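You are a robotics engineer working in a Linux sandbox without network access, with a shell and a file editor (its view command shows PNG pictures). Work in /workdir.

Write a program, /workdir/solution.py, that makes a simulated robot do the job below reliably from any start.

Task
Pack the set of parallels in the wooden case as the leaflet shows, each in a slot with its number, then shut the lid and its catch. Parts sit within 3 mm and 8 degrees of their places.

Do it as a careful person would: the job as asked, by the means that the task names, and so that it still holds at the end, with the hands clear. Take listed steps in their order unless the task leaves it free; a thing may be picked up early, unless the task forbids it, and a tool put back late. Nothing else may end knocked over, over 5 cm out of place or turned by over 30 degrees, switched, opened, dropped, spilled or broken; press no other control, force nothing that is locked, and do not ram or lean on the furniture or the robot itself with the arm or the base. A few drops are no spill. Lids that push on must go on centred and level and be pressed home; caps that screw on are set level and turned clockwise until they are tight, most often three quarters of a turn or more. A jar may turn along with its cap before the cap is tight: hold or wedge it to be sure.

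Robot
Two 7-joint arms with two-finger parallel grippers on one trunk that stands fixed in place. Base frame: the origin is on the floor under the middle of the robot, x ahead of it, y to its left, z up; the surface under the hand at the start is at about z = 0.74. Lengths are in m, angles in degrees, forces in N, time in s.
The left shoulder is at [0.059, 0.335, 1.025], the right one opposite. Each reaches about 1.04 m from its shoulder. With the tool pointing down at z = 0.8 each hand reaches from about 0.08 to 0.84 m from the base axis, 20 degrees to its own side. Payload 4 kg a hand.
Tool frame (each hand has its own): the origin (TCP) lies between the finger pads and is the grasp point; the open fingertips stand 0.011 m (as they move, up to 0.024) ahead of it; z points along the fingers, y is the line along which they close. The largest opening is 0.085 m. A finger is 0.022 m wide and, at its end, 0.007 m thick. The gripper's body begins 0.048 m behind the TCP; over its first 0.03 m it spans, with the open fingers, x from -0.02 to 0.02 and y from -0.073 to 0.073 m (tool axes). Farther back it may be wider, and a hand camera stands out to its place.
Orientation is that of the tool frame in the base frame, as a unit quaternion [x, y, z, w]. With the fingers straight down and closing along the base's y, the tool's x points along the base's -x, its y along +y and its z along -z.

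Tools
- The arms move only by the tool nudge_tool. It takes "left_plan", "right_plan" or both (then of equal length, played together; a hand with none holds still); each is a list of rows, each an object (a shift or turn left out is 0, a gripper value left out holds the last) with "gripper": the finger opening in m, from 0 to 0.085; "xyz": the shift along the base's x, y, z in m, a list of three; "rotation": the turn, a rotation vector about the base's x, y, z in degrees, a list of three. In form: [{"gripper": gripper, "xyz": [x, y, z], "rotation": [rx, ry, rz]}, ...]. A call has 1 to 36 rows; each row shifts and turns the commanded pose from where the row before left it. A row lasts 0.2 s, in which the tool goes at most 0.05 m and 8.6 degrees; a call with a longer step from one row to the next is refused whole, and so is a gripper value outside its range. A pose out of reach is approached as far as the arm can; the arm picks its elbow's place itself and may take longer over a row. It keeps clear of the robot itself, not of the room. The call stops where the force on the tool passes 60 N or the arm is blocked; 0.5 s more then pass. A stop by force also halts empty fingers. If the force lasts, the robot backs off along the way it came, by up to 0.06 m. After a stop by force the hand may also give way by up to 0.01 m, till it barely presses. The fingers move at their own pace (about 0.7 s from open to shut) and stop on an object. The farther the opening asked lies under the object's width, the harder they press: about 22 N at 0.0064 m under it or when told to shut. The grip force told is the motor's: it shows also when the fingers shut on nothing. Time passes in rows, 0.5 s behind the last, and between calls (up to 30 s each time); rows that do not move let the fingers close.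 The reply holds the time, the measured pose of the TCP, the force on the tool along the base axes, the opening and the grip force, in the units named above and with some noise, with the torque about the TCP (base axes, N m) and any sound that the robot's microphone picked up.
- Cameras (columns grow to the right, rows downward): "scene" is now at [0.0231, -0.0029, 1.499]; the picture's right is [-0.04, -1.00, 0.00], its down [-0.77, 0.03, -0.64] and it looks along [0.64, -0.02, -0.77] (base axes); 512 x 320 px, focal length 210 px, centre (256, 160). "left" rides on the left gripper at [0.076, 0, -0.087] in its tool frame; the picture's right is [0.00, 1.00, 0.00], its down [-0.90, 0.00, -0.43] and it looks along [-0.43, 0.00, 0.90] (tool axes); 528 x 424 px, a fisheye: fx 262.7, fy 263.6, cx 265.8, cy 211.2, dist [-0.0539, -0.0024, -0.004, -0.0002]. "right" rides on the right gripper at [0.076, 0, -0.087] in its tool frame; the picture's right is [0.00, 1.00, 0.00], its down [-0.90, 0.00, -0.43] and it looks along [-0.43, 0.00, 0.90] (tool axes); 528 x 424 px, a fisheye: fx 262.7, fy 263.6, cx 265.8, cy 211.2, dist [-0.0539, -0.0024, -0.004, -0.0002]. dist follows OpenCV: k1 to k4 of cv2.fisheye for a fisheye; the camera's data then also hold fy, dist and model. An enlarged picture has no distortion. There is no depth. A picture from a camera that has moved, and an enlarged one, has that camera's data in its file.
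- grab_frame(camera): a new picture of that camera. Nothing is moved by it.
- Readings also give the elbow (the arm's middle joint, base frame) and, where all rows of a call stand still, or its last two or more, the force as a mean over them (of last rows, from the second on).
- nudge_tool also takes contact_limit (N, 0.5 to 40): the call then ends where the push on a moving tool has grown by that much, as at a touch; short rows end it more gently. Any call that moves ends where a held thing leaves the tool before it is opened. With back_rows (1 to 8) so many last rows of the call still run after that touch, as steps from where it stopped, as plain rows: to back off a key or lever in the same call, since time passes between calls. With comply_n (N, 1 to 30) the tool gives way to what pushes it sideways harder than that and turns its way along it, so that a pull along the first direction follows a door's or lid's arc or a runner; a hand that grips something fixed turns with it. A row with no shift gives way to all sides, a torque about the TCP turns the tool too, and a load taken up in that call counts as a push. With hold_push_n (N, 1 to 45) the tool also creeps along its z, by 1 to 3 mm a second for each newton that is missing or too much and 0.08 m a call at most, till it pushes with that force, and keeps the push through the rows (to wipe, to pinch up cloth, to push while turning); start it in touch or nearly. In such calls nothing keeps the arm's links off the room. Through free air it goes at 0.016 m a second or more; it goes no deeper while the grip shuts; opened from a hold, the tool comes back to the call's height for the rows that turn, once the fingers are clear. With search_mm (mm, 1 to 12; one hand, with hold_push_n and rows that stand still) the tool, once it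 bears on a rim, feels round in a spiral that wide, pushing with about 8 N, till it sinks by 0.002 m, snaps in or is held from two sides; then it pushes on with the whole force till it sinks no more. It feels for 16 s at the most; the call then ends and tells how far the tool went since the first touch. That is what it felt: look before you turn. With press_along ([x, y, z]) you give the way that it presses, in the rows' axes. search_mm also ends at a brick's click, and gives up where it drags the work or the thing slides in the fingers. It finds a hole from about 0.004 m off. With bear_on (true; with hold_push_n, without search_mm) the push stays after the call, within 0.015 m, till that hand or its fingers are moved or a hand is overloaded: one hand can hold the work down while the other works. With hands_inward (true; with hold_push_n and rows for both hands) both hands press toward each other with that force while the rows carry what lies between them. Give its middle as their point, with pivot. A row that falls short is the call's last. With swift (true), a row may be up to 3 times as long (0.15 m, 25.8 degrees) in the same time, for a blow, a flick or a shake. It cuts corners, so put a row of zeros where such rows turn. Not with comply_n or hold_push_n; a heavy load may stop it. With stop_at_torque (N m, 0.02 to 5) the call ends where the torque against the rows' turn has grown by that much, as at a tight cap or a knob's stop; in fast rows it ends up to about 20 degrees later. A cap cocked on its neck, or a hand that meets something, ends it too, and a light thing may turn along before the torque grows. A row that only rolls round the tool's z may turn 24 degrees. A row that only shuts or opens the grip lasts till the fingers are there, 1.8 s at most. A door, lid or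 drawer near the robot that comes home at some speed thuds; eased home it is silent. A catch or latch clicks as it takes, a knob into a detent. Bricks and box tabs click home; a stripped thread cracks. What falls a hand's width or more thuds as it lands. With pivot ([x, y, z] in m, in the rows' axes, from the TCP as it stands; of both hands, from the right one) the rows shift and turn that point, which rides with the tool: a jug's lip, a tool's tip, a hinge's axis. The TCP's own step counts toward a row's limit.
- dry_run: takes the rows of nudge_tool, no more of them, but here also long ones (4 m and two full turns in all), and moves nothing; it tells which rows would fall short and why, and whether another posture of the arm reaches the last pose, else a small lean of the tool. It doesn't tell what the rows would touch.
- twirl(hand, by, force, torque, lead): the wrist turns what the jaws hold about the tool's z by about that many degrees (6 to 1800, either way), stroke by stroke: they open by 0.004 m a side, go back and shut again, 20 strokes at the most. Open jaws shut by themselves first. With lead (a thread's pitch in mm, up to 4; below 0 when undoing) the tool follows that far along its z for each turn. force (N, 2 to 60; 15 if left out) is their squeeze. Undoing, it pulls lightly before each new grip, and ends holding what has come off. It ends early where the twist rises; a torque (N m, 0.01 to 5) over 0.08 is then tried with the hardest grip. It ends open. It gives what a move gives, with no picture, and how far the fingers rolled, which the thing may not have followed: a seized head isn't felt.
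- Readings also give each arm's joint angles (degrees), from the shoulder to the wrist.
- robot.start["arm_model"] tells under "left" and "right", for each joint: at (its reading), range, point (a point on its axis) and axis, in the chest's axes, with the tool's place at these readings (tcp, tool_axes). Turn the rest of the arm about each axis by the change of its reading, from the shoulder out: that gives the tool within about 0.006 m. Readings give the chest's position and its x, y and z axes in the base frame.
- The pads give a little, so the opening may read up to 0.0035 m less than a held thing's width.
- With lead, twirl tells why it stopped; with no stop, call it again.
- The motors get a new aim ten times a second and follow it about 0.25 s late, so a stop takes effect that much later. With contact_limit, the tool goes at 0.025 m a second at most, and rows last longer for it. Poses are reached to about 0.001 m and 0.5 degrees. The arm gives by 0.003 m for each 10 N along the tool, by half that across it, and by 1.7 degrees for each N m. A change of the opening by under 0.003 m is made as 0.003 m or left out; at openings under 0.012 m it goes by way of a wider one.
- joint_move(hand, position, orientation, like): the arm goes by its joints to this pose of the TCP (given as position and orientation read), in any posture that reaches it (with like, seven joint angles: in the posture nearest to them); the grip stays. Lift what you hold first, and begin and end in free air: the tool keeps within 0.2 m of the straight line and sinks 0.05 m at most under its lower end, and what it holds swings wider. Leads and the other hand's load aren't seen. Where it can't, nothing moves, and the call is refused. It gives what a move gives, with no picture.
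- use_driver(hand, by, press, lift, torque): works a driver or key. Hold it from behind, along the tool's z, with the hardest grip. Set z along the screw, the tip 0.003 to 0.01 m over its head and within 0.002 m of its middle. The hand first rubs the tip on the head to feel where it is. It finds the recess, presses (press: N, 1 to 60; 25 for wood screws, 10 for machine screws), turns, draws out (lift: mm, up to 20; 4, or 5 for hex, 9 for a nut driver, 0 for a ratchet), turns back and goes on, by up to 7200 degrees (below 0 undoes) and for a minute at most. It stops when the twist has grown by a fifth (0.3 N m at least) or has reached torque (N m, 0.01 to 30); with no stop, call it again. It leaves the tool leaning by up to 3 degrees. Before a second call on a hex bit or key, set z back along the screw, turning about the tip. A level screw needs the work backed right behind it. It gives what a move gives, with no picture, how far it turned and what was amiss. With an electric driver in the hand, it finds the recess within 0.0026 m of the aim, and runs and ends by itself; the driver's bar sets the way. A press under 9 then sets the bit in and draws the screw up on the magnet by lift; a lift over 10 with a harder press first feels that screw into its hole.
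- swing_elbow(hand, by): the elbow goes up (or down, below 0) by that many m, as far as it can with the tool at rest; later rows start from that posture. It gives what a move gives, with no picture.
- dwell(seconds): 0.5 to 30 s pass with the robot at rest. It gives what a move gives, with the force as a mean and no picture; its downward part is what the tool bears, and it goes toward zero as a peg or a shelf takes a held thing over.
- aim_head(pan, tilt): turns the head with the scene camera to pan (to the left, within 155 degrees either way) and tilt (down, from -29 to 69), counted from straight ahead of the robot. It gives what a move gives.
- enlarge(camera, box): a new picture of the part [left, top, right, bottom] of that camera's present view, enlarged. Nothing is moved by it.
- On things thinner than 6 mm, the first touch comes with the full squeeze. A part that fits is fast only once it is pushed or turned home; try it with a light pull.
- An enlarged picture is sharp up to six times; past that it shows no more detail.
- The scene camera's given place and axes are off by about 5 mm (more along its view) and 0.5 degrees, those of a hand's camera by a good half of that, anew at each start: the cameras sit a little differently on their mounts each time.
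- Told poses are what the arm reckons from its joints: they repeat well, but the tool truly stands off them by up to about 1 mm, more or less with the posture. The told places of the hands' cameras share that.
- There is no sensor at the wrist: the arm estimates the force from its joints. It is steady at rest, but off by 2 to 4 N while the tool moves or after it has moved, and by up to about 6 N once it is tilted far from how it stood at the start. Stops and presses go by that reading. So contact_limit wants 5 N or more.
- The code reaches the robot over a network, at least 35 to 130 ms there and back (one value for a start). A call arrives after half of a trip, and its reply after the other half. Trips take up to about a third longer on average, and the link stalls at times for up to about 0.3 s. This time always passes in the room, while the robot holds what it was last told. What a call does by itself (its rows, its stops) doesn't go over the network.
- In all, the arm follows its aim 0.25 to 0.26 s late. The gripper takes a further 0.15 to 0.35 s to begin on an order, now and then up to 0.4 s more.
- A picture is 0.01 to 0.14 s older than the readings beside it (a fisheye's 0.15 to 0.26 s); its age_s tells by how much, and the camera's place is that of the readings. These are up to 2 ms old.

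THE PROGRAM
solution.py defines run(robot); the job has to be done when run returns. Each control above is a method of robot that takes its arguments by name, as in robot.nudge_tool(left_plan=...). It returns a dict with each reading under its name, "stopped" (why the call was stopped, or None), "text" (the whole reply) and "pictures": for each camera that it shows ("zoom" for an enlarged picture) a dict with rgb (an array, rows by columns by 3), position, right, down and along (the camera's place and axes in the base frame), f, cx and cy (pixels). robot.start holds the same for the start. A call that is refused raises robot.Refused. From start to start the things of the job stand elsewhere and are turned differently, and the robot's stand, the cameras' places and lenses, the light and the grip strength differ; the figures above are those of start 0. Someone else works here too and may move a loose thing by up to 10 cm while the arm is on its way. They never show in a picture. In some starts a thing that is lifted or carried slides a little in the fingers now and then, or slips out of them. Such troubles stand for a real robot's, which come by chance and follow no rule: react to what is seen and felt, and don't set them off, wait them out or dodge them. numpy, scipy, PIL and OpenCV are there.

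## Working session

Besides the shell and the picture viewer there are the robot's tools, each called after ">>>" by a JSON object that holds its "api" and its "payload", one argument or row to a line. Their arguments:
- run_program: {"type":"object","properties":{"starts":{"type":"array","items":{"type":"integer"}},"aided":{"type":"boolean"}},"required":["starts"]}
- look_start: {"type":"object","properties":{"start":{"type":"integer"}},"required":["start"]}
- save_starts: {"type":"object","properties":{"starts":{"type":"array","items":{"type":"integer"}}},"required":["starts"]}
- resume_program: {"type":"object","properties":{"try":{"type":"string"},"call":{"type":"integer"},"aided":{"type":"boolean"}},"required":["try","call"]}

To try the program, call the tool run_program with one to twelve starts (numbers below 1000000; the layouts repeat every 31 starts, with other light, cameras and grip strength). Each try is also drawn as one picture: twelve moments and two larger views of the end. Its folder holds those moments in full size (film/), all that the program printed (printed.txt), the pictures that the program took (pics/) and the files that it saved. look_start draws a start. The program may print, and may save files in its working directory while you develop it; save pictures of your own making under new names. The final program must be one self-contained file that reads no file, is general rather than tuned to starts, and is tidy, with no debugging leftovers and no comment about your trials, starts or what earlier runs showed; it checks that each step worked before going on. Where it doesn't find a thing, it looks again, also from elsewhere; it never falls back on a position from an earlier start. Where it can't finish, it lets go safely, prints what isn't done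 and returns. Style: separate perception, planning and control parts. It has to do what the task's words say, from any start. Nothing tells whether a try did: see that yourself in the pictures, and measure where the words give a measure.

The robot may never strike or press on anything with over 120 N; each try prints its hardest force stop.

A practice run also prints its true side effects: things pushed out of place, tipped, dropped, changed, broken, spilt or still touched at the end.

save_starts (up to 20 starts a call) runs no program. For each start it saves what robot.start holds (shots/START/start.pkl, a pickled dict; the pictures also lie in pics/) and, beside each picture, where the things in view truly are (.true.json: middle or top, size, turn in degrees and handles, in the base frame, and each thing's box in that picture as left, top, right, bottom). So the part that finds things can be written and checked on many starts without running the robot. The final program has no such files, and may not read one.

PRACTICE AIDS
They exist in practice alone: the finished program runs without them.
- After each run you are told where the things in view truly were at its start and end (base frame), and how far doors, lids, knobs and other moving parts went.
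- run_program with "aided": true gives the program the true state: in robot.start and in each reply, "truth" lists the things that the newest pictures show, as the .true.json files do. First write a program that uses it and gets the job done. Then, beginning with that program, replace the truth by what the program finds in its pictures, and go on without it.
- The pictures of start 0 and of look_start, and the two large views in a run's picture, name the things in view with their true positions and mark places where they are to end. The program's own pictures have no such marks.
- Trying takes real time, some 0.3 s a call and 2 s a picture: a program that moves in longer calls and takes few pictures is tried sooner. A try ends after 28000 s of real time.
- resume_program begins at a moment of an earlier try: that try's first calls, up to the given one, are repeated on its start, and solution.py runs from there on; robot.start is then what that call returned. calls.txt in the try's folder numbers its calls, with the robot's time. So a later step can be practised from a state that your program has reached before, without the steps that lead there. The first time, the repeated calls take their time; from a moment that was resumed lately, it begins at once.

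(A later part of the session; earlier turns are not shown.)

```bash
cd /workdir; cat src/12_see*
```

```text
# ---- the bench and the loose parts ----------------------------------------------------
def blobs(mask, least):
    count, labels, stats, _ = cv2.connectedComponentsWithStats(mask.astype(np.uint8))
    return [labels == k for k in range(1, count) if stats[k, cv2.CC_STAT_AREA] >= least]


def footprint(points):
    """The least level rectangle around some points: its frame, length and width."""
    middle, spans, angle = cv2.minAreaRect(points[:, :2].astype(np.float32))
    yaw = wrap((angle + (90 if spans[0] < spans[1] else 0)) * DEG, np.pi)
    return Frame.level(*middle, points[0, 2], yaw), max(spans), min(spans)


def blanked(view, image, boxes):
    """A copy of an image of a view, with zeros where the boxes and the fingers show."""
    image = image.copy()
    for box in list(boxes) + view.fingers:
        pixels = np.clip(view.project(box.points(0.03)), -2000, 2000).astype(np.int32)
        cv2.fillConvexPoly(image, cv2.convexHull(pixels), 0)
    return image


class BenchMap:
    """A picture laid flat on the bench, without the parts of it that some boxes take up."""

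    def __init__(self, view, screens):
        self.view = view
        self.patch = Patch(Frame.level(0.67, 0.0, TABLE_Z), (0.42, 0.66), 1.5 * MM)
        rgb = view.colours(self.patch.points)
        clear = blanked(view, np.ones(view.rgb.shape[:2], np.float32), screens)
        self.seen = (view.sample(clear, self.patch.points) > 0.5) & (rgb.max(axis=-1) > 45)
        self.red, self.blue = np.moveaxis(cv2.blur(hues(rgb), (2, 2)) - view.tint, -1, 0)
        self.green = self.seen & (np.hypot(self.red, self.blue) < 0.13)
        self.light = brightness(rgb) - np.median(brightness(rgb)[self.green])

    def racks(self):
        """The blue racks on the green, each with a mark for how well it shows."""
        blue = ~spread(~spread(self.seen & (self.blue > 0.45), 8), 8)
        for blob in blobs(blue, 4000):
            top = self.view.at_height(self.patch.points[blob], TABLE_Z + RACK_SIZE[2])
            frame, length, width = footprint(top)
            miss = abs(length - RACK_SIZE[0]) + abs(width - RACK_SIZE[1])
            around = spread(blob, 10) & ~spread(blob, 4) & self.seen & (self.blue < 0.4)
            if miss < 0.06 and self.green[around].sum() > 0.4 * around.sum():
                sight = frame.p - self.view.camera.p
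                yield 1 - 10 * miss + 0.3 * np.linalg.norm(sight[:2]) / sight[2], frame

    def top(self):
        """Points of the bench that show green."""
        return self.patch.points[~spread(~self.green, 4)][:, :2]

    def leaflet(self, bench):
        """The two ends of the foot of the leaflet, where it stands on the bench, or None."""
        paper = self.seen & (self.light > 0.25) & (np.hypot(self.red - 0.35, self.blue - 0.08) < 0.2)
        paper &= bench.distance(self.patch.points) < 0
        paper = ~spread(~spread(spread(~spread(~paper, 3), 3), 6), 6)
        sheets = blobs(paper, 2500)
        if not sheets:
            return None
        points = self.patch.points[max(sheets, key=np.sum)]
        foot = points[points[:, 0] < points[:, 0].min() + 0.03]
        return foot.min(axis=0), foot.max(axis=0)


def block_outline(kind, height, eye):
    """The edges of a block that an eye sees; the face that looks at it counts the most."""
    half, faces = np.r_[kind.size[:2], height] / 2 - kind.bevel, []
    for axis, sign in itertools.product(range(3), (1, -1)):
        spans = np.delete(np.diag(half), axis, axis=0)
        centre = sign * half[axis] * np.eye(3)[axis] - height / 2 * UP
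        sight = unit(eye - centre)
        u, v = spans - np.outer(spans @ sight, sight)
        breadth = 2 * np.linalg.norm(np.cross(u, v)) / max(np.linalg.norm(u), np.linalg.norm(v))
        if sign * sight[axis] > 0 and breadth > 1.5 * MM:
            faces.append((sign * sight[axis], sides(centre + rectangle(1, 1)[:, :2] @ spans)))
    lines = {}
    for rank, (_, edges) in enumerate(sorted(faces, key=lambda face: -face[0])):
        for a, b in edges:
            lines.setdefault(tuple((a + b).round(6)), trace([(a, b)], 4 if rank else 12))
    return np.vstack(list(lines.values()))


def bottle_outline(height, eye):
    """The rims and the flanks of the oil bottle that an eye sees."""
    cap, body = BOTTLE.top[0] / 2, BOTTLE.size[0] / 2
    outward = np.array([heading(a * DEG) for a in range(0, 360, 15)])
    parts = []
    for radius, depth, whole in ((cap, 0, eye[2] > 0), (cap, CAP_HEIGHT, False),
                                 (body, BOTTLE_SHOULDER, eye[2] > 0), (body, height, eye[2] < -height)):
        rim = np.stack([radius * outward - depth * UP, np.cross(UP, outward)], axis=1)
        parts.append(rim[whole | (outward @ eye > radius)])
    if np.linalg.norm(eye[:2]) > 0.3 * np.linalg.norm(eye):
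        across = unit(np.cross(UP, eye))
        parts.append(trace([(s * r * across - a * UP, s * r * across - b * UP) for s in (1, -1)
                            for r, a, b in ((cap, 0, CAP_HEIGHT), (body, BOTTLE_SHOULDER, height))], 5))
    return np.vstack(parts)


def fit_part(views, kind, frame, freedom, screens=(), sunk=0.0):
    """A part's frame near the given one, and how clearly it shows there, from 0 to 1.

    The freedom counts in level axes, x heading the way of the part's.
    """
    level, height = Frame.level(*frame.p, frame.yaw), kind.height - sunk
    tilt, eyes = level.inverse() @ frame, [frame.local(view.camera.p) for view in views]
    outlines = [bottle_outline(height, eye) if kind.is_round else block_outline(kind, height, eye)
                for eye in eyes]
    fitted, support = fit_outline(views, [o @ tilt.R.T for o in outlines], level, freedom, screens)
    return fitted @ tilt, support.mean()


def fit_held(view, kind, frame):
    """The frame of a part in the fingers: as it was gripped, slid down or, seldom, turned."""
    pads, fits = [box.grown(1.3 * MM) for box in view.fingers[::3]], []
    for drop, freedom, doubt in ((0, leeway(0.8, 0.4, 0.3, 0, 0.15, 0.2), 0.0),
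                                 (5, leeway(0.8, 0.4, 1.4, 0, 0.15, 0.2), 0.04),
                                 (3, leeway(2.0, 0.4, 2.5, 0, 3.0, 0.2), 0.15)):
        fitted, clear = fit_part([view], kind, frame.shifted(-drop * MM * UP), freedom, pads)
        fits.append((clear - doubt, fitted))
    log('  held', [(round(c, 2), show(frame.inverse() @ f)) for c, f in fits])
    clear, fitted = max(fits, key=lambda fit: fit[0])
    return fitted if clear > 0.3 else frame


def find_at_seat(view, kind, seat, screens):
    """The seat if a part shows upright in it; its frame if it leans or is on the rim; else None."""
    lying, fits = [(seat, 0.6, 0.0), (seat.shifted(RECESS_DEPTH * UP), 1.5, 0.0)], []
    for end in () if kind.is_round else (-1, 1):
        foot = seat([end * kind.size[0] / 2, 0.0, -kind.height])
        tilted = seat.turned(end * RECESS_DEPTH / kind.size[0] * seat.R[:, 1], foot)
        lying.append((tilted.shifted(-end * 3 * MM * seat.R[:, 0]), 2.0, 0.0))
        if kind.height * np.tan(SLOT_LEAN) > kind.size[1]:
            lying.append((seat.turned(end * SLOT_LEAN * seat.R[:, 0], foot + 3 * MM * UP), 0.6, 0.1))
    for frame, along, doubt in lying:
        freedom = leeway(along, 0.7, 0.3, 0, 0.1, 0.3)
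        fitted, clear = fit_part([view], kind, frame, freedom, screens, RECESS_DEPTH)
        fits.append((clear - doubt, seat if frame is seat else fitted))
    log('  seated', np.round([fit[0] for fit in fits], 2))
    clear, frame = max(fits, key=lambda fit: fit[0])
    return frame if clear > 0.38 else None


def find_parallels(view, rack):
    """For each parallel that stands across a rack, its frame and clearness if of each size."""
    kind, step = PARALLELS[34], 0.5 * MM
    around = Frame.level(*rack.p[:2], RACK_FLOOR_Z + kind.height, rack.yaw + np.pi / 2)
    fine = Patch(around, np.array(kind.top) / 2 + 4 * MM, step)
    pattern = np.float32((np.abs(fine.xy) < np.array(kind.top) / 2).all(axis=-1))
    places = Patch(around, (12 * MM, RACK_SIZE[0] / 2 + 10 * MM), step)
    flat = view.colours(Patch(around, (fine.count + places.count) * step, step).points).mean(axis=-1)
    scores = cv2.matchTemplate(flat, cv2.GaussianBlur(pattern, (0, 0), 1.0), cv2.TM_CCOEFF_NORMED)
    outline, found = trace(sides(rectangle(*np.array(kind.top) / 2)), 12), []
    while scores.max() > 0.45:
        _, (column, row) = peak(scores)
        scores[max(int(row) - 20, 0):int(row) + 21] = 0
        fits = []
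        for kind in PARALLELS.values():
            top = Frame(view.at_height(places.point(column, row), RACK_FLOOR_Z + kind.height), around.R)
            frame, support = fit_outline([view], [outline], top, leeway(2, 0.6, 0, 0, 0, 0.7))
            fits.append((frame, support.mean()))
        if max(clear for _, clear in fits) > 0.45:
            found.append(fits)
    return found


def name_parallels(found):
    """The parts that best explain such fits, with at most a pair of each size."""
    clear = np.array([[clear for _, clear in fits] for fits in found]).reshape(-1, len(SIZES))
    rows, columns = linear_sum_assignment(np.repeat(clear, 2, axis=1), maximize=True)
    return [Part(PARALLELS[SIZES[k]], found[row][k][0]) for row, k in zip(rows, columns // 2)]


# ---- searching for a part that may lie anyhow -----------------------------------------
def sightings(view, kind, top, screens):
    """Points of the bench where a wide picture has the colour of a kind, with the areas."""
    beyond = np.array([-15 if 'steel' in kind.colours else 45, -15]) * MM    # the floor is grey too
    height = kind.height / 2 if kind.is_round else 10 * MM
    patch = Patch(Frame(np.r_[top.frame.p[:2], TABLE_Z + height]), top.half[:2] + beyond, 1.5 * MM)
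    mask = view.sample(blanked(view, view.mask(kind.colours), screens), patch.points) > 0.5
    for blob in blobs(spread(mask, 3), 100):
        solid = blob & ~spread(~mask, 1)
        if solid.sum() > 5:
            yield patch.points[solid].mean(axis=0), (blob & mask).sum() * patch.step ** 2


def frame_along(origin, x):
    """A frame with a given x axis and a level y axis."""
    y = unit(np.cross(UP, x) + 1e-9)
    return Frame(origin, np.array([x, y, np.cross(x, y)]).T)


def gaps(points, boxes):
    return np.min([box.distance(points) for box in boxes], axis=0)


def block_edges(half, step):
    """Points along the twelve edges of a block, and for each the axis along which it runs."""
    points, runs = [], []
    for run, signs in itertools.product(range(3), itertools.product((-1, 1), repeat=2)):
        ticks = np.linspace(-1, 1, int(2 * half[run] / step) + 2)[1:-1]
        points += [np.insert(np.array(signs, float), run, tick) * half for tick in ticks]
        runs += [run] * len(ticks)
    return np.array(points), np.array(runs)


class Clues:
    """An enlarged picture, with what the known things hide in it and which edges they explain."""

    def __init__(self, view, fixtures, parts):
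        self.view, size = view, np.array(view.rgb.shape[1::-1])
        grid = np.dstack(np.meshgrid(*[np.arange(1, count, 3) for count in size]))
        rays = unit(np.dstack([(grid - view.centre) / view.focal, np.ones(grid.shape[:2])])) @ view.camera.R.T
        boxes = [part.box() for part in parts]
        depth = np.min([box.entry(view.camera.p, rays) for box in fixtures + boxes + view.fingers], axis=0)
        self.depth = cv2.resize(np.float32(np.minimum(depth, 2)), size, interpolation=cv2.INTER_NEAREST)
        known = np.zeros(size[::-1], bool)
        for box in boxes:
            points = box.frame(block_edges(box.half, MM)[0])
            columns, rows = view.project(points[self.open(points[None])[0]]).round().clip(0, size - 1).astype(int).T
            known[rows, columns] = True
        self.fresh = np.float32(1 - 0.85 * spread(known, 3))

    def open(self, points):
        """Whether no known thing hides the points."""
        return np.linalg.norm(points - self.view.camera.p, axis=-1) < self.view.sample(self.depth, points) + 3 * MM

    def edges(self, points, along):
        """How clearly edges show at the points, and how much that tells."""
        return self.view.edges(points, along), self.open(points) * self.view.sample(self.fresh, points)


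def free_edges(clues, length, colours, solids):
    """Frames on edges of a length and colour that no known thing explains, x along them."""
    ends = []
    for a, b in itertools.combinations([clue.view for clue in clues], 2):
        normals = unit(np.cross(b.lines[:, 0], b.lines[:, 1]))
        depths = normals @ (b.camera.p - a.camera.p) / (a.lines @ normals.T)
        ends.append((a.camera.p + a.lines[:, :, None] * depths[..., None]).swapaxes(1, 2).reshape(-1, 2, 3))
    ends = np.vstack(ends)
    middles, spans = ends.mean(axis=1), ends[:, 1] - ends[:, 0]
    sizes = np.linalg.norm(spans, axis=1)
    likely = (np.abs(middles[:, 2] - TABLE_Z - 0.055) < 0.055) & (sizes > 0.25 * length) & (sizes < 1.1 * length)
    likely[likely] = gaps(middles[likely], solids) > 0.5 * MM
    if not likely.any():
        return []
    middles, ways = middles[likely, None][:30000], unit(spans[likely, None])[:30000]
    points = middles + ways * np.linspace(-length, length, 81)[:, None]
    clear, weight = np.array([clue.edges(points, ways) for clue in clues]).swapaxes(0, 1)
    clear *= [clue.view.sample(np.float32(spread(clue.view.mask(colours), 3)), points) for clue in clues]
    support = ((clear * weight).sum(axis=0) + 0.1) / (weight.sum(axis=0) + 1)
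    scores = sliding_window_view(support, 45, axis=1) @ np.r_[-2, -2, np.ones(41), -2, -2] / 41
    frames = []
    for k in np.argsort(-scores.max(axis=1))[:600]:
        middle, way = points[k, scores[k].argmax() + 22], ways[k, 0]
        tips = middle + np.outer([-0.5, 0.5], length * way)
        if len(frames) < 24 and all(np.abs(frame.local(tips) * [0.04, 1, 1]).max() > 2.5 * MM for frame in frames):
            frames.append(frame_along(middle, way))
    return frames


def rate_blocks(clues, kind, frames):
    """How much blocks at some frames explain of the pictures.

    Steel faces that look up are bright and plain, with clear edges; the others mirror the bench.
    """
    half = np.array(kind.size) / 2
    axes = np.array([frame.R for frame in frames])
    middles = np.array([frame.p for frame in frames]) - half[2] * axes[:, :, 2]
    local, runs = block_edges(half, 5 * MM)
    normals = np.sign(local) * (1 - np.eye(3)[runs])
    inner = np.array(list(itertools.product(np.linspace(-0.9, 0.9, 10), (-1, 1), (-0.65, -0.2, 0.2, 0.65)))) * half
    total = 0.0
    for clue in clues:
        eyes = np.einsum('ni,nij->nj', clue.view.camera.p - middles, axes)[:, None]
        facing = normals * unit(eyes - local)
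        expected = 0.12 + 0.3 * np.clip(normals * axes[:, None, 2] * (facing > 0), 0, 1).max(axis=-1)
        clear, weight = clue.edges(middles[:, None] + local @ axes.transpose(0, 2, 1), axes[:, :, runs].swapaxes(1, 2))
        total = total + ((clear - expected) * weight * np.clip(facing.max(axis=-1) / 0.25, 0, 1)).sum(axis=1)
        points, side = middles[:, None] + inner @ axes.transpose(0, 2, 1), np.sign(inner[:, 1])
        weight = clue.open(points) * np.clip(side * axes[:, 2:, 1], 0, 1) * (side * unit(eyes)[..., 1] > 0.25)
        clear = np.maximum(*[clue.view.edges(points, axes[:, None, :, run]) for run in (0, 2)])
        total = total - (clear * weight).sum(axis=1)
    return total / len(clues) / 40


def resting_frames(edge, run, kind, solids, floors):
    """Frames in which a block rests on known things, with an edge along one of its axes there."""
    half, order = np.array(kind.size) / 2, np.roll(np.arange(3), run)
    axes = np.vstack([edge.R @ turn(np.outer(np.arange(0, 360, 3) * DEG, [1, 0, 0]))[:, :, order]] * 2)
    middles = edge.p - np.einsum('nij,nj->ni', axes, np.repeat([[0, 1, 1], [0, -1, 1]], 120, axis=0)[:, order] * half)
    points = middles[:, None] + Box(Frame(np.zeros(3)), half).points(12 * MM) @ axes.transpose(0, 2, 1)
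    under, around = [gaps(points, boxes[:1] + [box for box in boxes if box.distance(edge.p) < 0.11]).min(axis=1)
                     for boxes in (floors, solids)]
    rests = (under > -2.5 * MM) & (around < 4 * MM)
    return [Frame(middle + half[2] * R[:, 2], R) for middle, R in zip(middles[rests], axes[rests])]


def nudged_frames(part):
    """Frames in which an upright part may be after a knock: slid along or tipped sideways."""
    foot = part.frame(-part.kind.height * UP)
    return [part.frame.turned(roll * DEG * part.frame.R[:, 0], foot).shifted(slide * MM * part.frame.R[:, 0])
            for roll in np.arange(-24, 24.1, 1.5) for slide in range(-20, 21, 4)]


def bottle_guesses(views, near, screens):
    """Frames in which the pictures may show the oil bottle, by its red cap and amber body."""
    def carve(colours, middle, half):
        masks = [blanked(view, view.mask(colours), screens) for view in views]
        patch = Patch(Frame(np.r_[middle[:2], TABLE_Z]), (half, half), 1.5 * MM)
        points = patch.points + np.arange(0, 0.09, 1.5 * MM)[:, None, None, None] * UP
        flat = points.reshape(-1, points.shape[2], 3)
        votes = np.sum([view.sample(mask, flat) > 0.5 for view, mask in zip(views, masks)], axis=0)
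        return points, votes.reshape(points.shape[:3])

    points, votes = carve(('cap', 'stone'), near, 0.12)
    fill = uniform_filter(votes ** 2.0, 7) - uniform_filter(votes ** 2.0, 21)
    if fill.max() < 1:
        return []
    cap = points[np.unravel_index(fill.argmax(), fill.shape)]
    cap = points[(np.linalg.norm(points - cap, axis=-1) < 12 * MM) & (votes == votes.max())].mean(axis=0)
    points, votes = carve(('oil',), cap, 0.04)
    body = points[(np.linalg.norm(points - cap, axis=-1) < 40 * MM) & (votes >= max(votes.max(), 2))]
    ways = [UP] + ([unit(cap - body.mean(axis=0)), unit((cap - body.mean(axis=0)) * [1, 1, 0])] if len(body) else [])
    return [frame_along(cap + CAP_HEIGHT / 2 * way, way) @ Frame(np.zeros(3), turn([0.0, np.pi / 2, 0.0]))
            for way in ways]


def flipped(kind, frame):
    return frame @ Frame(-kind.height * UP, turn([np.pi, 0.0, 0.0]))


def ink_under_top(views, kind, frame):
    """How much print shows where a parallel has its number, just under its top."""
    ink = []
    for view in views:
        face = np.array([0.0, np.sign(frame.local(view.camera.p)[1]) * kind.size[1] / 2, -5 * MM])
        patch = Patch(frame @ Frame(face, turn([np.pi / 2, 0.0, 0.0])), (7 * MM, 1.5 * MM), 0.25 * MM)
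        ink.append(brightness(view.colours(patch.points)).std())
    return np.median(ink)


def settled(kind, frame):
    """The frame made level and set on the floor under it, as far as it nearly is so."""
    corners, axis = kind.box(frame).points(), np.abs(frame.R[2]).argmax()
    level = frame.turned(upturn(frame.R[:, axis] * np.sign(frame.R[2, axis])), corners.mean(axis=0))
    if np.linalg.norm(kind.box(level).points() - corners, axis=1).max() > 2 * MM:
        return frame
    rises = FLOORS - kind.box(level).points()[:, 2].min()
    rise = rises[np.abs(rises).argmin()]
    return level.shifted(rise * UP) if abs(rise) < 2 * MM else level


def colour_share(views, kind, frame, screens):
    """How much of a block's uppermost face the pictures show, and in the block's colour."""
    half, axis = np.array(kind.size) / 2, np.abs(frame.R[2]).argmax()
    out = np.eye(3)[axis]
    face = Box(kind.box(frame).frame @ Frame(np.sign(frame.R[2, axis]) * half * out), (half - MM) * (1 - out))
    points = face.points(4 * MM)[None]
    return np.mean([view.sample(view.mask(kind.colours), points) * view.shows(points, screens) for view in views])


def find_bottle(views, near, screens):
    """The frame of the oil bottle, however it lies, if some close pictures show it; or None."""
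    fits = [fit_part(views, BOTTLE, guess, leeway(2, 2, 3, 6, 6, 6), screens)
            for guess in bottle_guesses(views, near, screens)]
    frame, clear = max(fits, key=lambda fit: fit[1], default=(None, 0.0))
    return settled(BOTTLE, frame) if clear > 0.33 else None


def is_rightly_sized(clues, kind, frame):
    """Whether no parallel of the next size explains the pictures clearly better."""
    rivals = [rate_blocks(clues, other, [frame, frame @ Frame((other.height - kind.height) * UP)]).max()
              for other in PARALLELS.values() if 0 < abs(other.height - kind.height) < 5 * MM]
    return kind is STONE or max(rivals) < rate_blocks(clues, kind, [frame])[0] + 0.03


def seem_moved(views, bench):
    """The loose blocks whose places some close pictures show, but not the blocks themselves."""
    clues = [Clues(view, bench.furniture(), []) for view in views]
    return [part for part in bench.loose() if not part.kind.is_round
            and sum(view.shows(part.frame.p, bench.screens(without=part), 40) for view in views) > 1
            and rate_blocks(clues, part.kind, [part.frame])[0] < 0.12]


def find_block(views, bench):
    """A block that the bench lacks and some close pictures show, or None."""
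    solids, floors, screens = bench.boxes(), bench.boxes(sunk=RECESS_DEPTH), bench.screens()
    clues = [Clues(view, bench.furniture(), bench.parts) for view in views]
    edges, guesses, fits = cache(partial(free_edges, clues, solids=solids)), [], []
    for kind in bench.missing()[:4]:
        groups = [(0.0, resting_frames(edge, run, kind, solids, floors))
                  for run in ((0,) if kind is STONE else (0, 2)) for edge in edges(kind.size[run], kind.colours)]
        groups += [(0.1, nudged_frames(part)) for part in bench.former
                   if part.kind is kind and any(view.shows(part.frame.p) for view in views)]
        for bonus, frames in groups:
            rates = rate_blocks(clues, kind, frames) if frames else np.zeros(1)
            if rates.max() > 0.02:
                guesses.append((rates.max() + bonus, bonus, kind, frames[rates.argmax()]))
    for _, bonus, kind, guess in sorted(guesses, key=lambda guess: -guess[0])[:6]:
        frame = settled(kind, fit_part(views, kind, guess, leeway(2, 0.6, 0.6, 2, 0.7, 0.5), screens)[0])
        rate = rate_blocks(clues, kind, [frame])[0]
        log('  guess', kind.name, round(_, 2), round(rate, 2), kind.box(frame).frame.p.round(3), frame.R[2].round(2), round(float(colour_share(views, kind, frame, screens)), 2), is_rightly_sized(clues, kind, frame))
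        if rate > 0.2 and colour_share(views, kind, frame, screens) > 0.25 and is_rightly_sized(clues, kind, frame):
            fits.append((rate + bonus + 0.04 * (np.abs(frame.R[2]).max() > 0.9999), kind, frame))
    if not fits:
        return None
    rate, kind, frame = max(fits, key=lambda fit: fit[0])
    log(rate=rate)
    ways, lying = (frame, flipped(kind, frame)), kind is not STONE and abs(frame.R[2, 2]) < 0.9
    return Part(kind, max(ways, key=lambda way: ink_under_top(views, kind, way) if lying else way.R[2, 2]))
```

```bash
cd /workdir; cat src/20_plan.py src/24_plan_case.py
```

```text
# ======================================================================================
# Planning
# ======================================================================================
# A pose is [x, y, z, yaw, lean x, lean y]: the TCP, the way the camera stands out from an
# upright tool, and the way and angle by which the fingers then swing out of the vertical.
FINGERS_DOWN = np.diag([1.0, -1.0, -1.0])
CLEARANCE, TRUNK_ROOM = 20 * MM, 0.15


def pose_axes(poses):
    poses = np.atleast_2d(poses)
    zero = np.zeros(len(poses))
    lean = turn(np.c_[poses[:, 5], -poses[:, 4], zero])
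    return lean @ turn(np.c_[zero, zero, poses[:, 3]]) @ FINGERS_DOWN


def pose_frame(pose):
    return Frame(np.array(pose[:3]), pose_axes(pose)[0])


def frame_pose(frame, near_yaw):
    along = frame.R[:, 2]
    lean = along[:2] / np.sinc(np.arccos(np.clip(-along[2], -1, 1)) / np.pi)
    yaw = azimuth(turn([-lean[1], lean[0], 0.0]) @ frame.R[:, 0])
    return np.r_[frame.p, near_yaw + wrap(yaw - near_yaw), lean]


def pose_distance(a, b):
    d = np.asarray(b) - a
    return (np.linalg.norm(d[..., :3], axis=-1) + 0.06 * np.abs(d[..., 3])
            + 0.15 * np.linalg.norm(d[..., 4:], axis=-1))


def between(a, b, step=0.012):
    return np.linspace(a, b, int(pose_distance(a, b) / step) + 2)


def lid_boxes(case, angle):
    """The hollow lid and, last, the hasp that stands out from its front."""
    lid, x, y, z = lid_frame(case, angle), CASE_HALF[0], -LID_LENGTH, LID_DEPTH
    spans = [([-x, y, z - LID_WALL], [x, 0, z]), ([-x, y, 0], [x, y + LID_WALL, z]),
             ([-x, -LID_WALL, 0], [x, 0, z]), ([-x, y, 0], [LID_WALL - x, 0, z]),
             ([x - LID_WALL, y, 0], [x, 0, z]),
             ([-HASP_WIDTH / 2, y - HASP_LENGTH - 3 * MM, 8 * MM], [HASP_WIDTH / 2, y, 30 * MM])]
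    return [Box.spanning(lid, low, high) for low, high in spans]


def hand_balls(opening, width=np.inf):
    """The gripper, its camera and the wrist as balls [x, y, z, radius] in the tool's frame.

    With a width, the pads are also taken as they stand when shut on something that wide.
    """
    g, tip = opening / 2 / MM, tip_reach(opening) / MM
    balls = []
    for s in (-1, 1):
        for x, y in itertools.product((-7.5, 0, 7.5), {g, min(g, width / 2 / MM)}):
            balls += [[x, s * (y + 3.5), tip - z, 3.5] for z in (3.5, 12, 22, 33)]
        balls += [[0, s * (g + 6), tip - z, 8] for z in (13, 23, 33)]
        knuckle = np.array([50 + 0.25 * g, -71 - 0.3 * g])
        for t in np.linspace(0, 1, 6):
            y, z = (1 - t) * np.array([g + 10, tip - 48]) + t * knuckle
            balls += [[x, s * y, z, 12] for x in (-6, 6)]
        balls += [[x, s * (8 + 0.4 * g), -45, 10] for x in (-10, 10)]
        balls += [[50, s * y, -160, 22] for y in (10, 30)]
    balls += [[0, 0, -z, 41] for z in (90, 115, 135)]
    balls += [[0, 0, -z, 48] for z in (170, 200, 230, 260, 290, 315)]
    balls += [[84, 0, -100, 21], [60, 0, -118, 14]]
    return np.array(balls) * MM


def ways_out(tools, distances):
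    """Shifts that draw each tool off what it has between its fingers, as steeply as can be."""
    across = np.array([tool.R[:, 1] for tool in tools])
    return unit(UP + 1e-9 - across * across[:, 2:])[:, None] * np.array(distances)[:, None]


class Reach:
    """Where one arm can put its tool, with the elbow held up, and what it would touch there."""

    def __init__(self, shoulder):
        self.shoulder = np.array(shoulder)

    def outward(self, point):
        return azimuth(np.asarray(point)[..., :3] - self.shoulder)

    def pose(self, frame):
        return frame_pose(frame, self.outward(frame.p))

    def joints(self, poses, axes):
        wrist = poses[:, :3] - WRIST_TO_TCP * axes[:, :, 2]
        span = np.linalg.norm(wrist - self.shoulder, axis=1, keepdims=True)
        along = (wrist - self.shoulder) / span
        foot = np.minimum((UPPER_ARM ** 2 - FOREARM ** 2 + span ** 2) / (2 * span), UPPER_ARM)
        rise = np.sqrt(UPPER_ARM ** 2 - foot ** 2)
        return self.shoulder + foot * along + rise * unit(UP - along * along[:, 2:]), wrist

    def slack(self, poses):
        """The least room to a joint's end; 1 is ample, and below 0 is too near."""
        poses = np.atleast_2d(poses)
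        axes = pose_axes(poses)
        elbow, wrist = self.joints(poses, axes)
        forearm = unit(wrist - elbow)
        x, y, z = np.einsum('ni,nij->jn', forearm, axes)
        bend, roll = np.arccos(np.clip(z, -1, 1)), np.arctan2(y, x)
        planes = unit(np.cross(forearm, [self.shoulder - elbow, axes[:, :, 2]]) + 1e-9)
        twist = np.arccos(np.clip(np.sum(planes[0] * planes[1], axis=1), -1, 1))
        span = np.linalg.norm(wrist - self.shoulder, axis=1)
        wound = np.abs(poses[:, 3] - self.outward(wrist))
        return np.min([(0.724 - span) / 0.03, (span - 0.28) / 0.03,
                       (np.linalg.norm(wrist[:, :2], axis=1) - TRUNK_ROOM) / 0.03,
                       (112 * DEG - bend) / (10 * DEG), (bend - 15 * DEG) / (10 * DEG),
                       (125 * DEG - twist) / (20 * DEG), (160 * DEG - np.abs(roll)) / (20 * DEG),
                       (170 * DEG - wound) / (20 * DEG)], axis=0)

    def clearance(self, poses, balls, boxes):
        """The least distance of the hand's balls, and of the arm, from the boxes (to 40 mm)."""
        poses = np.atleast_2d(poses)
        axes = pose_axes(poses)
        elbow, wrist = self.joints(poses, axes)
        share = np.linspace(0, 1, 7)[:, None]
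        hand = poses[:, None, :3] + balls[:, :3] @ axes.transpose(0, 2, 1)
        arm = np.concatenate([elbow[:, None] + share * (end - elbow)[:, None]
                              for end in (wrist, self.shoulder)], axis=1)
        least = np.full(len(poses), 40 * MM)
        for points, radii in ((hand, balls[:, 3]), (arm, np.full(arm.shape[1], 55 * MM))):
            middles = points.mean(axis=0)
            sizes = np.linalg.norm(points - middles, axis=-1).max(axis=0) + radii
            for box in boxes:
                near = box.distance(middles) < sizes + 40 * MM
                if near.any():
                    gaps = box.distance(points[:, near]) - radii[near]
                    least = np.minimum(least, gaps.min(axis=1))
        return least

    def boxes(self, tool, opening):
        """The arm with its tool at a frame, as boxes for the other arm to keep clear of."""
        (elbow,), (wrist,) = self.joints(tool.p[None], tool.R[None])
        spans = np.array([[[-42, -72, -135], [42, 72, -80]], [[40, -22, -132], [106, 22, -78]],
                          [[-48, -52, -360], [73, 52, -135]]]) * MM
        limbs = [Box(frame_along((elbow + end) / 2, unit(end - elbow)),
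                     np.array([np.linalg.norm(end - elbow) / 2, 0, 0]) + 55 * MM)
                 for end in (wrist, self.shoulder)]
        return finger_boxes(tool, opening) + [Box.spanning(tool, *span) for span in spans] + limbs

    def leaned(self, poses):
        """The poses, leaned away from the shoulder by as little more as the arm needs."""
        out = np.c_[0 * poses[:, :4], unit(poses[:, :2] - self.shoulder[:2])]
        tries = poses + np.arange(0, 50, 5)[:, None, None] * DEG * out
        slack = self.slack(tries.reshape(-1, 6)).reshape(tries.shape[:2])
        return tries[np.minimum(slack, 0.4).argmax(axis=0), np.arange(len(poses))]


def lowest_clear(reach, poses, heights, balls, boxes):
    """The poses, each at the first of some heights at which it is clear and within reach."""
    found = []
    for height in heights:
        poses[:, 2] = TABLE_Z + height
        tries = reach.leaned(poses)
        usable = reach.slack(tries) > 0
        for first in range(0, len(tries), 40):
            usable[first:first + 40] &= reach.clearance(tries[first:first + 40], balls, boxes) > CLEARANCE + 3 * MM
        found.extend(tries[usable])
        poses = poses[~usable]
        if usable.all():
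            break
    return found


def cheapest_way(nodes, cost, is_free):
    """The way from the first node to the second, or None; steps are checked only as needed."""
    lengths = pose_distance(nodes[:, None], nodes)
    near = lengths <= np.sort(lengths, axis=1)[:, :45][:, -1:]
    pairs = np.argwhere(near | near.T)
    graph = csr_array((cost(*nodes[pairs.T]) + 0.01, tuple(pairs.T)))
    for _ in range(400):
        onward, path = dijkstra(graph, indices=1, return_predecessors=True)[1], [0]
        while path[-1] > 1 or len(path) == 1:
            path.append(onward[path[-1]])
        if path[-1] != 1:
            return None
        blocked = [(b, a) for a, b in zip(path, path[1:]) if not is_free(tuple(nodes[a]), tuple(nodes[b]))]
        if not blocked:
            return list(nodes[path])
        graph[tuple(np.transpose(blocked))] = np.inf
    return None


def find_route(reach, start, goal, balls, boxes, hazard=None, gates=None):
    """Poses that lead from start to goal clear of the boxes, by a roadmap.

    A way's cost is its length, weighted by the hazard at its points if that is given.
    The gates are poses worth trying in narrow places.
    """
    ends = np.array([start, goal])
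    room = np.minimum(reach.clearance(ends, balls, boxes) - 1.5 * MM, CLEARANCE)
    slack = np.minimum(reach.slack(ends) - 0.15, 0.0)

    @cache
    def is_free(a, b):
        poses = between(a, b)
        near = pose_distance(ends[:, None], poses[None])
        needed = np.minimum((room[:, None] + 0.12 * near).min(axis=0), CLEARANCE)
        least = np.minimum((slack[:, None] + 1.5 * near).min(axis=0), 0.0)
        return np.all(reach.slack(poses) >= least) and np.all(reach.clearance(poses, balls, boxes) >= needed)

    def cost(a, b):
        weights = 1.0 if hazard is None else 1 + hazard(np.linspace(a, b, 9)[1::2, ..., :3]).mean(axis=0)
        return pose_distance(a, b) * weights

    def shortened(way):
        if len(way) < 2:
            return []
        sums = np.cumsum(cost(np.array(way[:-1]), np.array(way[1:])))
        k = next((k for k in range(len(way) - 1, 1, -1)
                  if cost(way[0], way[k]) < 1.1 * sums[k - 1] and is_free(tuple(way[0]), tuple(way[k]))), 1)
        return [way[k]] + shortened(way[k:])

    if is_free(tuple(start), tuple(goal)) and (hazard is None or pose_distance(start, goal) < 0.12):
        return [goal]
    backs = -pose_axes(ends)[:, :, 2]
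    exits = [end + np.r_[length * way, 0, 0, 0] for length in (0.015, 0.035, 0.07, 0.14, 0.25)
             for end, way in zip([*ends, *ends], [UP, UP, *unit(backs + 0.01)])]
    exits += list(reach.leaned(np.array(exits) * [1, 1, 1, 1, 0, 0]))
    nodes = [start, goal] + [pose for pose, free in zip(exits, reach.clearance(exits, balls, boxes)) if free > min(room)]
    lowest, random = (balls[:, 2] + balls[:, 3]).max() + CLEARANCE, np.random.default_rng(1)
    low = [] if hazard is None else [(400, 0.1, (5, 20, 35, 60, 130, 240))]
    if gates is not None:
        nodes += lowest_clear(reach, gates, lowest + np.array([5, 20, 35, 60]) * MM, balls, boxes)
    for count, spread, heights in low + [(50, 0.1, (100, 180, 260)), (80, 0.15, (240, 320)), (150, 0.2, (60, 190, 330))] * 2:
        poses = start + random.uniform(-0.1, 1.1, (count, 1)).clip(0, 1) * (goal - start)
        poses[:, [0, 1, 3]] += random.normal(0, spread, (count, 3)) * [1.3, 0.6, 4]
        poses[:, 4:] *= random.uniform(-0.5, 1.5, (count, 1)).clip(0, 1)
        nodes += lowest_clear(reach, poses[np.lexsort((poses[:, 0], poses[:, 1] // 0.1))],
                              lowest + np.array(heights) * MM, balls, boxes)
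        way = cheapest_way(np.array(nodes), cost, is_free)
        if way:
            return shortened(way)
    raise Trouble('no clear way for the arm')


def eyes_over(point, height):
    """Places for a camera about straight over a point, each with a cost."""
    return eyes_around(point, height, [np.zeros(3)]) + [
        (eye, cost + 0.08) for eye, cost in eyes_around(point, height, slant=0.25)]


def eyes_around(point, height, sides=None, slant=0.42):
    """Places for a camera that looks down on a point at a slant from some sides."""
    sides = [heading(a * DEG) for a in range(0, 360, 60)] if sides is None else sides
    return [(point + more * height * (UP + slant * side), 0.4 * (more - 1))
            for side in sides for more in (1, 1.3, 1.7)]


def vantages(reach, now, points, eyes, balls, boxes, screens, yaws=None):
    """Poses from which the hand's camera looks down on the points, the handiest first."""
    out = reach.outward(points.mean(axis=0))
    yaws = out + np.arange(-150, 151, 30) * DEG if yaws is None else yaws
    marks = np.vstack([points, points.mean(axis=0) + 0.3 * (points - points.mean(axis=0))])
    hidden = [np.any([box.hides(eye, marks) for box in screens], axis=0) for eye, _ in eyes]
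    eyes = [(eye, cost + lost.mean()) for (eye, cost), lost in zip(eyes, hidden) if lost[len(points):].mean() < 0.55]
    table = [np.r_[eye, out + wrap(yaw - out), lean * DEG * heading(out)[:2], cost + 0.003 * lean]
             for (eye, cost), yaw, lean in itertools.product(eyes, yaws, range(0, 41, 10))]
    if not table:
        return
    poses, costs = np.array(table)[:, :6], np.array(table)[:, 6]
    axes = pose_axes(poses)
    rays = unit((points[None] - poses[:, None, :3]) @ (axes @ CAMERA_AXES))
    shown = np.mean((rays[..., 2] > np.cos(52 * DEG)) & (np.abs(rays[..., 1] + 0.24) < 0.42), axis=1)
    poses[:, :3] -= axes @ CAMERA_PLACE
    costs = costs + 0.3 * pose_distance(now, poses) + 0.5 * (1 - shown)
    usable = np.flatnonzero((reach.slack(poses) > 0.2) & (shown > 0.6))
    for k in usable[np.argsort(costs[usable])]:
        if reach.clearance(poses[k], balls, boxes)[0] > CLEARANCE:
            yield poses[k]


# ---- the lid, the catch and the place of the case -------------------------------------
HASP_GAP = HASP_WIDTH + 16 * MM     # how far the fingers open around the hasp


def pinch_on_hasp(case, side, lid, lean):
    """The tool with its pads on the hasp's edges, and its wrist leaning toward the hinge."""
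    axes = case.R @ turn([-lean, 0.0, 0.0]) @ turn(side * np.pi / 2 * UP) @ FINGERS_DOWN
    point = hasp_frame(case, lid, min(HASP_OPEN + (LID_OPEN - lid) / 2, HASP_STOP))([0.0, -28 * MM, 0.0])
    return Frame(point - (tip_reach(HASP_WIDTH) - 9 * MM) * axes[:, 2], axes)


def path_cost(reach, tools, opening, boxes_along):
    """A cost for a path of tool frames; infinite where it is out of reach or not clear."""
    poses = np.array([reach.pose(tool) for tool in tools])
    slack, balls = reach.slack(poses).min(), hand_balls(opening)
    if slack < 0:
        return np.inf
    room = min(reach.clearance(pose, balls, boxes)[0] for pose, boxes in zip(poses, boxes_along))
    return np.exp(-slack / 0.4) + np.exp(-room / (4 * MM)) if room > 0 else np.inf


def plan_lid(reaches, bench):
    """An arm and the tool frames by which it lowers the lid by its hasp; or None.

    The lid turns farther than a hand can turn with it, so the hasp pivots between the pads.
    """
    fixed, plans = bench.boxes(lid=False), []
    angles = np.r_[np.linspace(LID_OPEN, 8 * DEG, 25), np.linspace(7, -1, 26) * DEG]
    for reach, side, first, last in itertools.product(
            reaches, (-1, 1), np.arange(-50, 71, 10) * DEG, np.arange(-50, 21, 10) * DEG):
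        if last <= first:
            states = np.c_[angles, last + (first - last) * angles / LID_OPEN]
            some = states[[0, 5, 10, 15, 20, 25, 47]]
            cost = path_cost(reach, [pinch_on_hasp(bench.case, side, *state) for state in some], HASP_GAP,
                             (fixed + lid_boxes(bench.case, angle)[:-1] for angle, _ in some))
            plans.append((cost + 0.2 * (first ** 2 + last ** 2) + 0.1 * (last - first), reach, side, states))
    cost, reach, side, states = min(plans, key=lambda plan: plan[0])
    tools = [pinch_on_hasp(bench.case, side, *state) for state in states]
    log(plan=('lid', round(cost, 2), reach.shoulder[1], [round(np.arctan2(-t.R[:, 2] @ bench.case.R[:, 1], -t.R[2, 2]) / DEG) for t in tools[::50]]))
    return None if np.isinf(cost) else (reach, tools)


def finger_on_hasp(case, axes, hasp):
    """The shut fingers with an edge of their tips on the outside of the hasp."""
    edge = hasp_frame(case, 0.0, hasp)([0.0, -24 * MM, 2 * MM])
    inward = axes[:, 0] * np.sign(axes[:, 0] @ case.R[:, 1])
    return Frame(edge - FINGER_WIDTH / 2 * inward - tip_reach(0.0) * axes[:, 2], axes)


def plan_catch(reaches, bench):
    """An arm and the tool frames by which it folds the hasp down and presses it home; or None."""
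    boxes, plans = bench.boxes(lid=False) + lid_boxes(bench.case, 0.0)[:-1], []
    for reach, side, tilt, lean in itertools.product(
            reaches, (-1, 1), np.arange(-40, 41, 10) * DEG, np.array([3, 8, 20]) * DEG):
        axes = bench.case.R @ turn([lean, 0.0, 0.0]) @ turn([0.0, tilt, 0.0]) @ turn(side * np.pi / 2 * UP) @ FINGERS_DOWN
        tools = [finger_on_hasp(bench.case, axes, hasp * DEG) for hasp in range(110, -11, -10)]
        cost = path_cost(reach, tools[:-1:11] + tools[6:7], 0.0, itertools.repeat(boxes))
        plans.append((cost + tilt ** 2 + lean, reach, tools))
    cost, reach, tools = min(plans, key=lambda plan: plan[0])
    log(plan=('catch', round(cost, 2), reach.shoulder[1], (bench.case.R.T @ tools[0].R[:, 2]).round(2)))
    return None if np.isinf(cost) else (reach, tools)


def is_workable(reaches, bench):
    """Whether the arms reach all that is left to do at the case where it stands."""
    packed = replace(bench, parts=[])
    return (all(go_straight(reaches, bench, PARALLELS[size]) for size in SIZES[-1:] + SIZES[:-1])
            and plan_lid(reaches, packed) is not None and plan_catch(reaches, packed) is not None)


def plan_case_shifts(reaches, bench):
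    """Shifts of the case, one after the other, that bring it within easy reach; maybe none."""
    things = bench.fixtures() + [part.box() for part in bench.loose()]
    foot = case_box(bench.case).points(0.015)
    shell = np.vstack([foot, lid_boxes(bench.case, LID_OPEN)[2].points(0.015)])
    least = min([12 * MM] + [box.distance(shell).min() for box in things])

    def is_clear(legs):
        stops = np.cumsum([0 * UP] + legs, axis=0)
        swept = np.concatenate([shell + np.linspace(a, b, 8)[:, None] for a, b in zip(stops, stops[1:])])
        return (min(box.distance(swept).min() for box in things) >= least
                and bench.top.distance(foot + stops[-1]).max() < 0)

    shifts = [np.array([-x, y, 0.0]) for x in np.arange(0, 0.25, 0.025) for y in np.arange(-2, 3) * 0.025]
    for spare, shift in itertools.product((20 * MM, 0.0), sorted(shifts, key=np.linalg.norm)):
        ways = [[shift]] + [[shift * [share, 1, 0], shift * [1 - share, 0, 0]] for share in (0.6, 0.3, 0)]
        legs = next(filter(is_clear, ways), None) if shift.any() else []
        if legs is not None and is_workable(reaches, bench.with_case_at(bench.case.shifted(shift + [spare, 0, 0]))):
            return legs
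    return []


def plan_drag(reaches, bench, shift):
    """The move that shifts the case with the seated oilstone for a handle, or None."""
    stone, grips, moves = bench.packed(STONE)[0], top_grips(STONE) + long_grips(STONE), []
    later = bench.with_case_at(bench.case.shifted(shift))
    for reach in reaches:
        for grip, (cost, start) in zip(grips, takings(reach, bench, stone, grips)):
            goal = start.shifted(shift)
            cost += rate(reach, [goal @ grip.tool], np.outer([0, LIFT], UP), hand_balls(grip.opening),
                         later.boxes(without=later.packed(STONE)[0]))[0]
            moves.append(Move(reach, stone, grip, start, goal, stone.seat, cost + grip.cost))
    return cheapest(moves)
```

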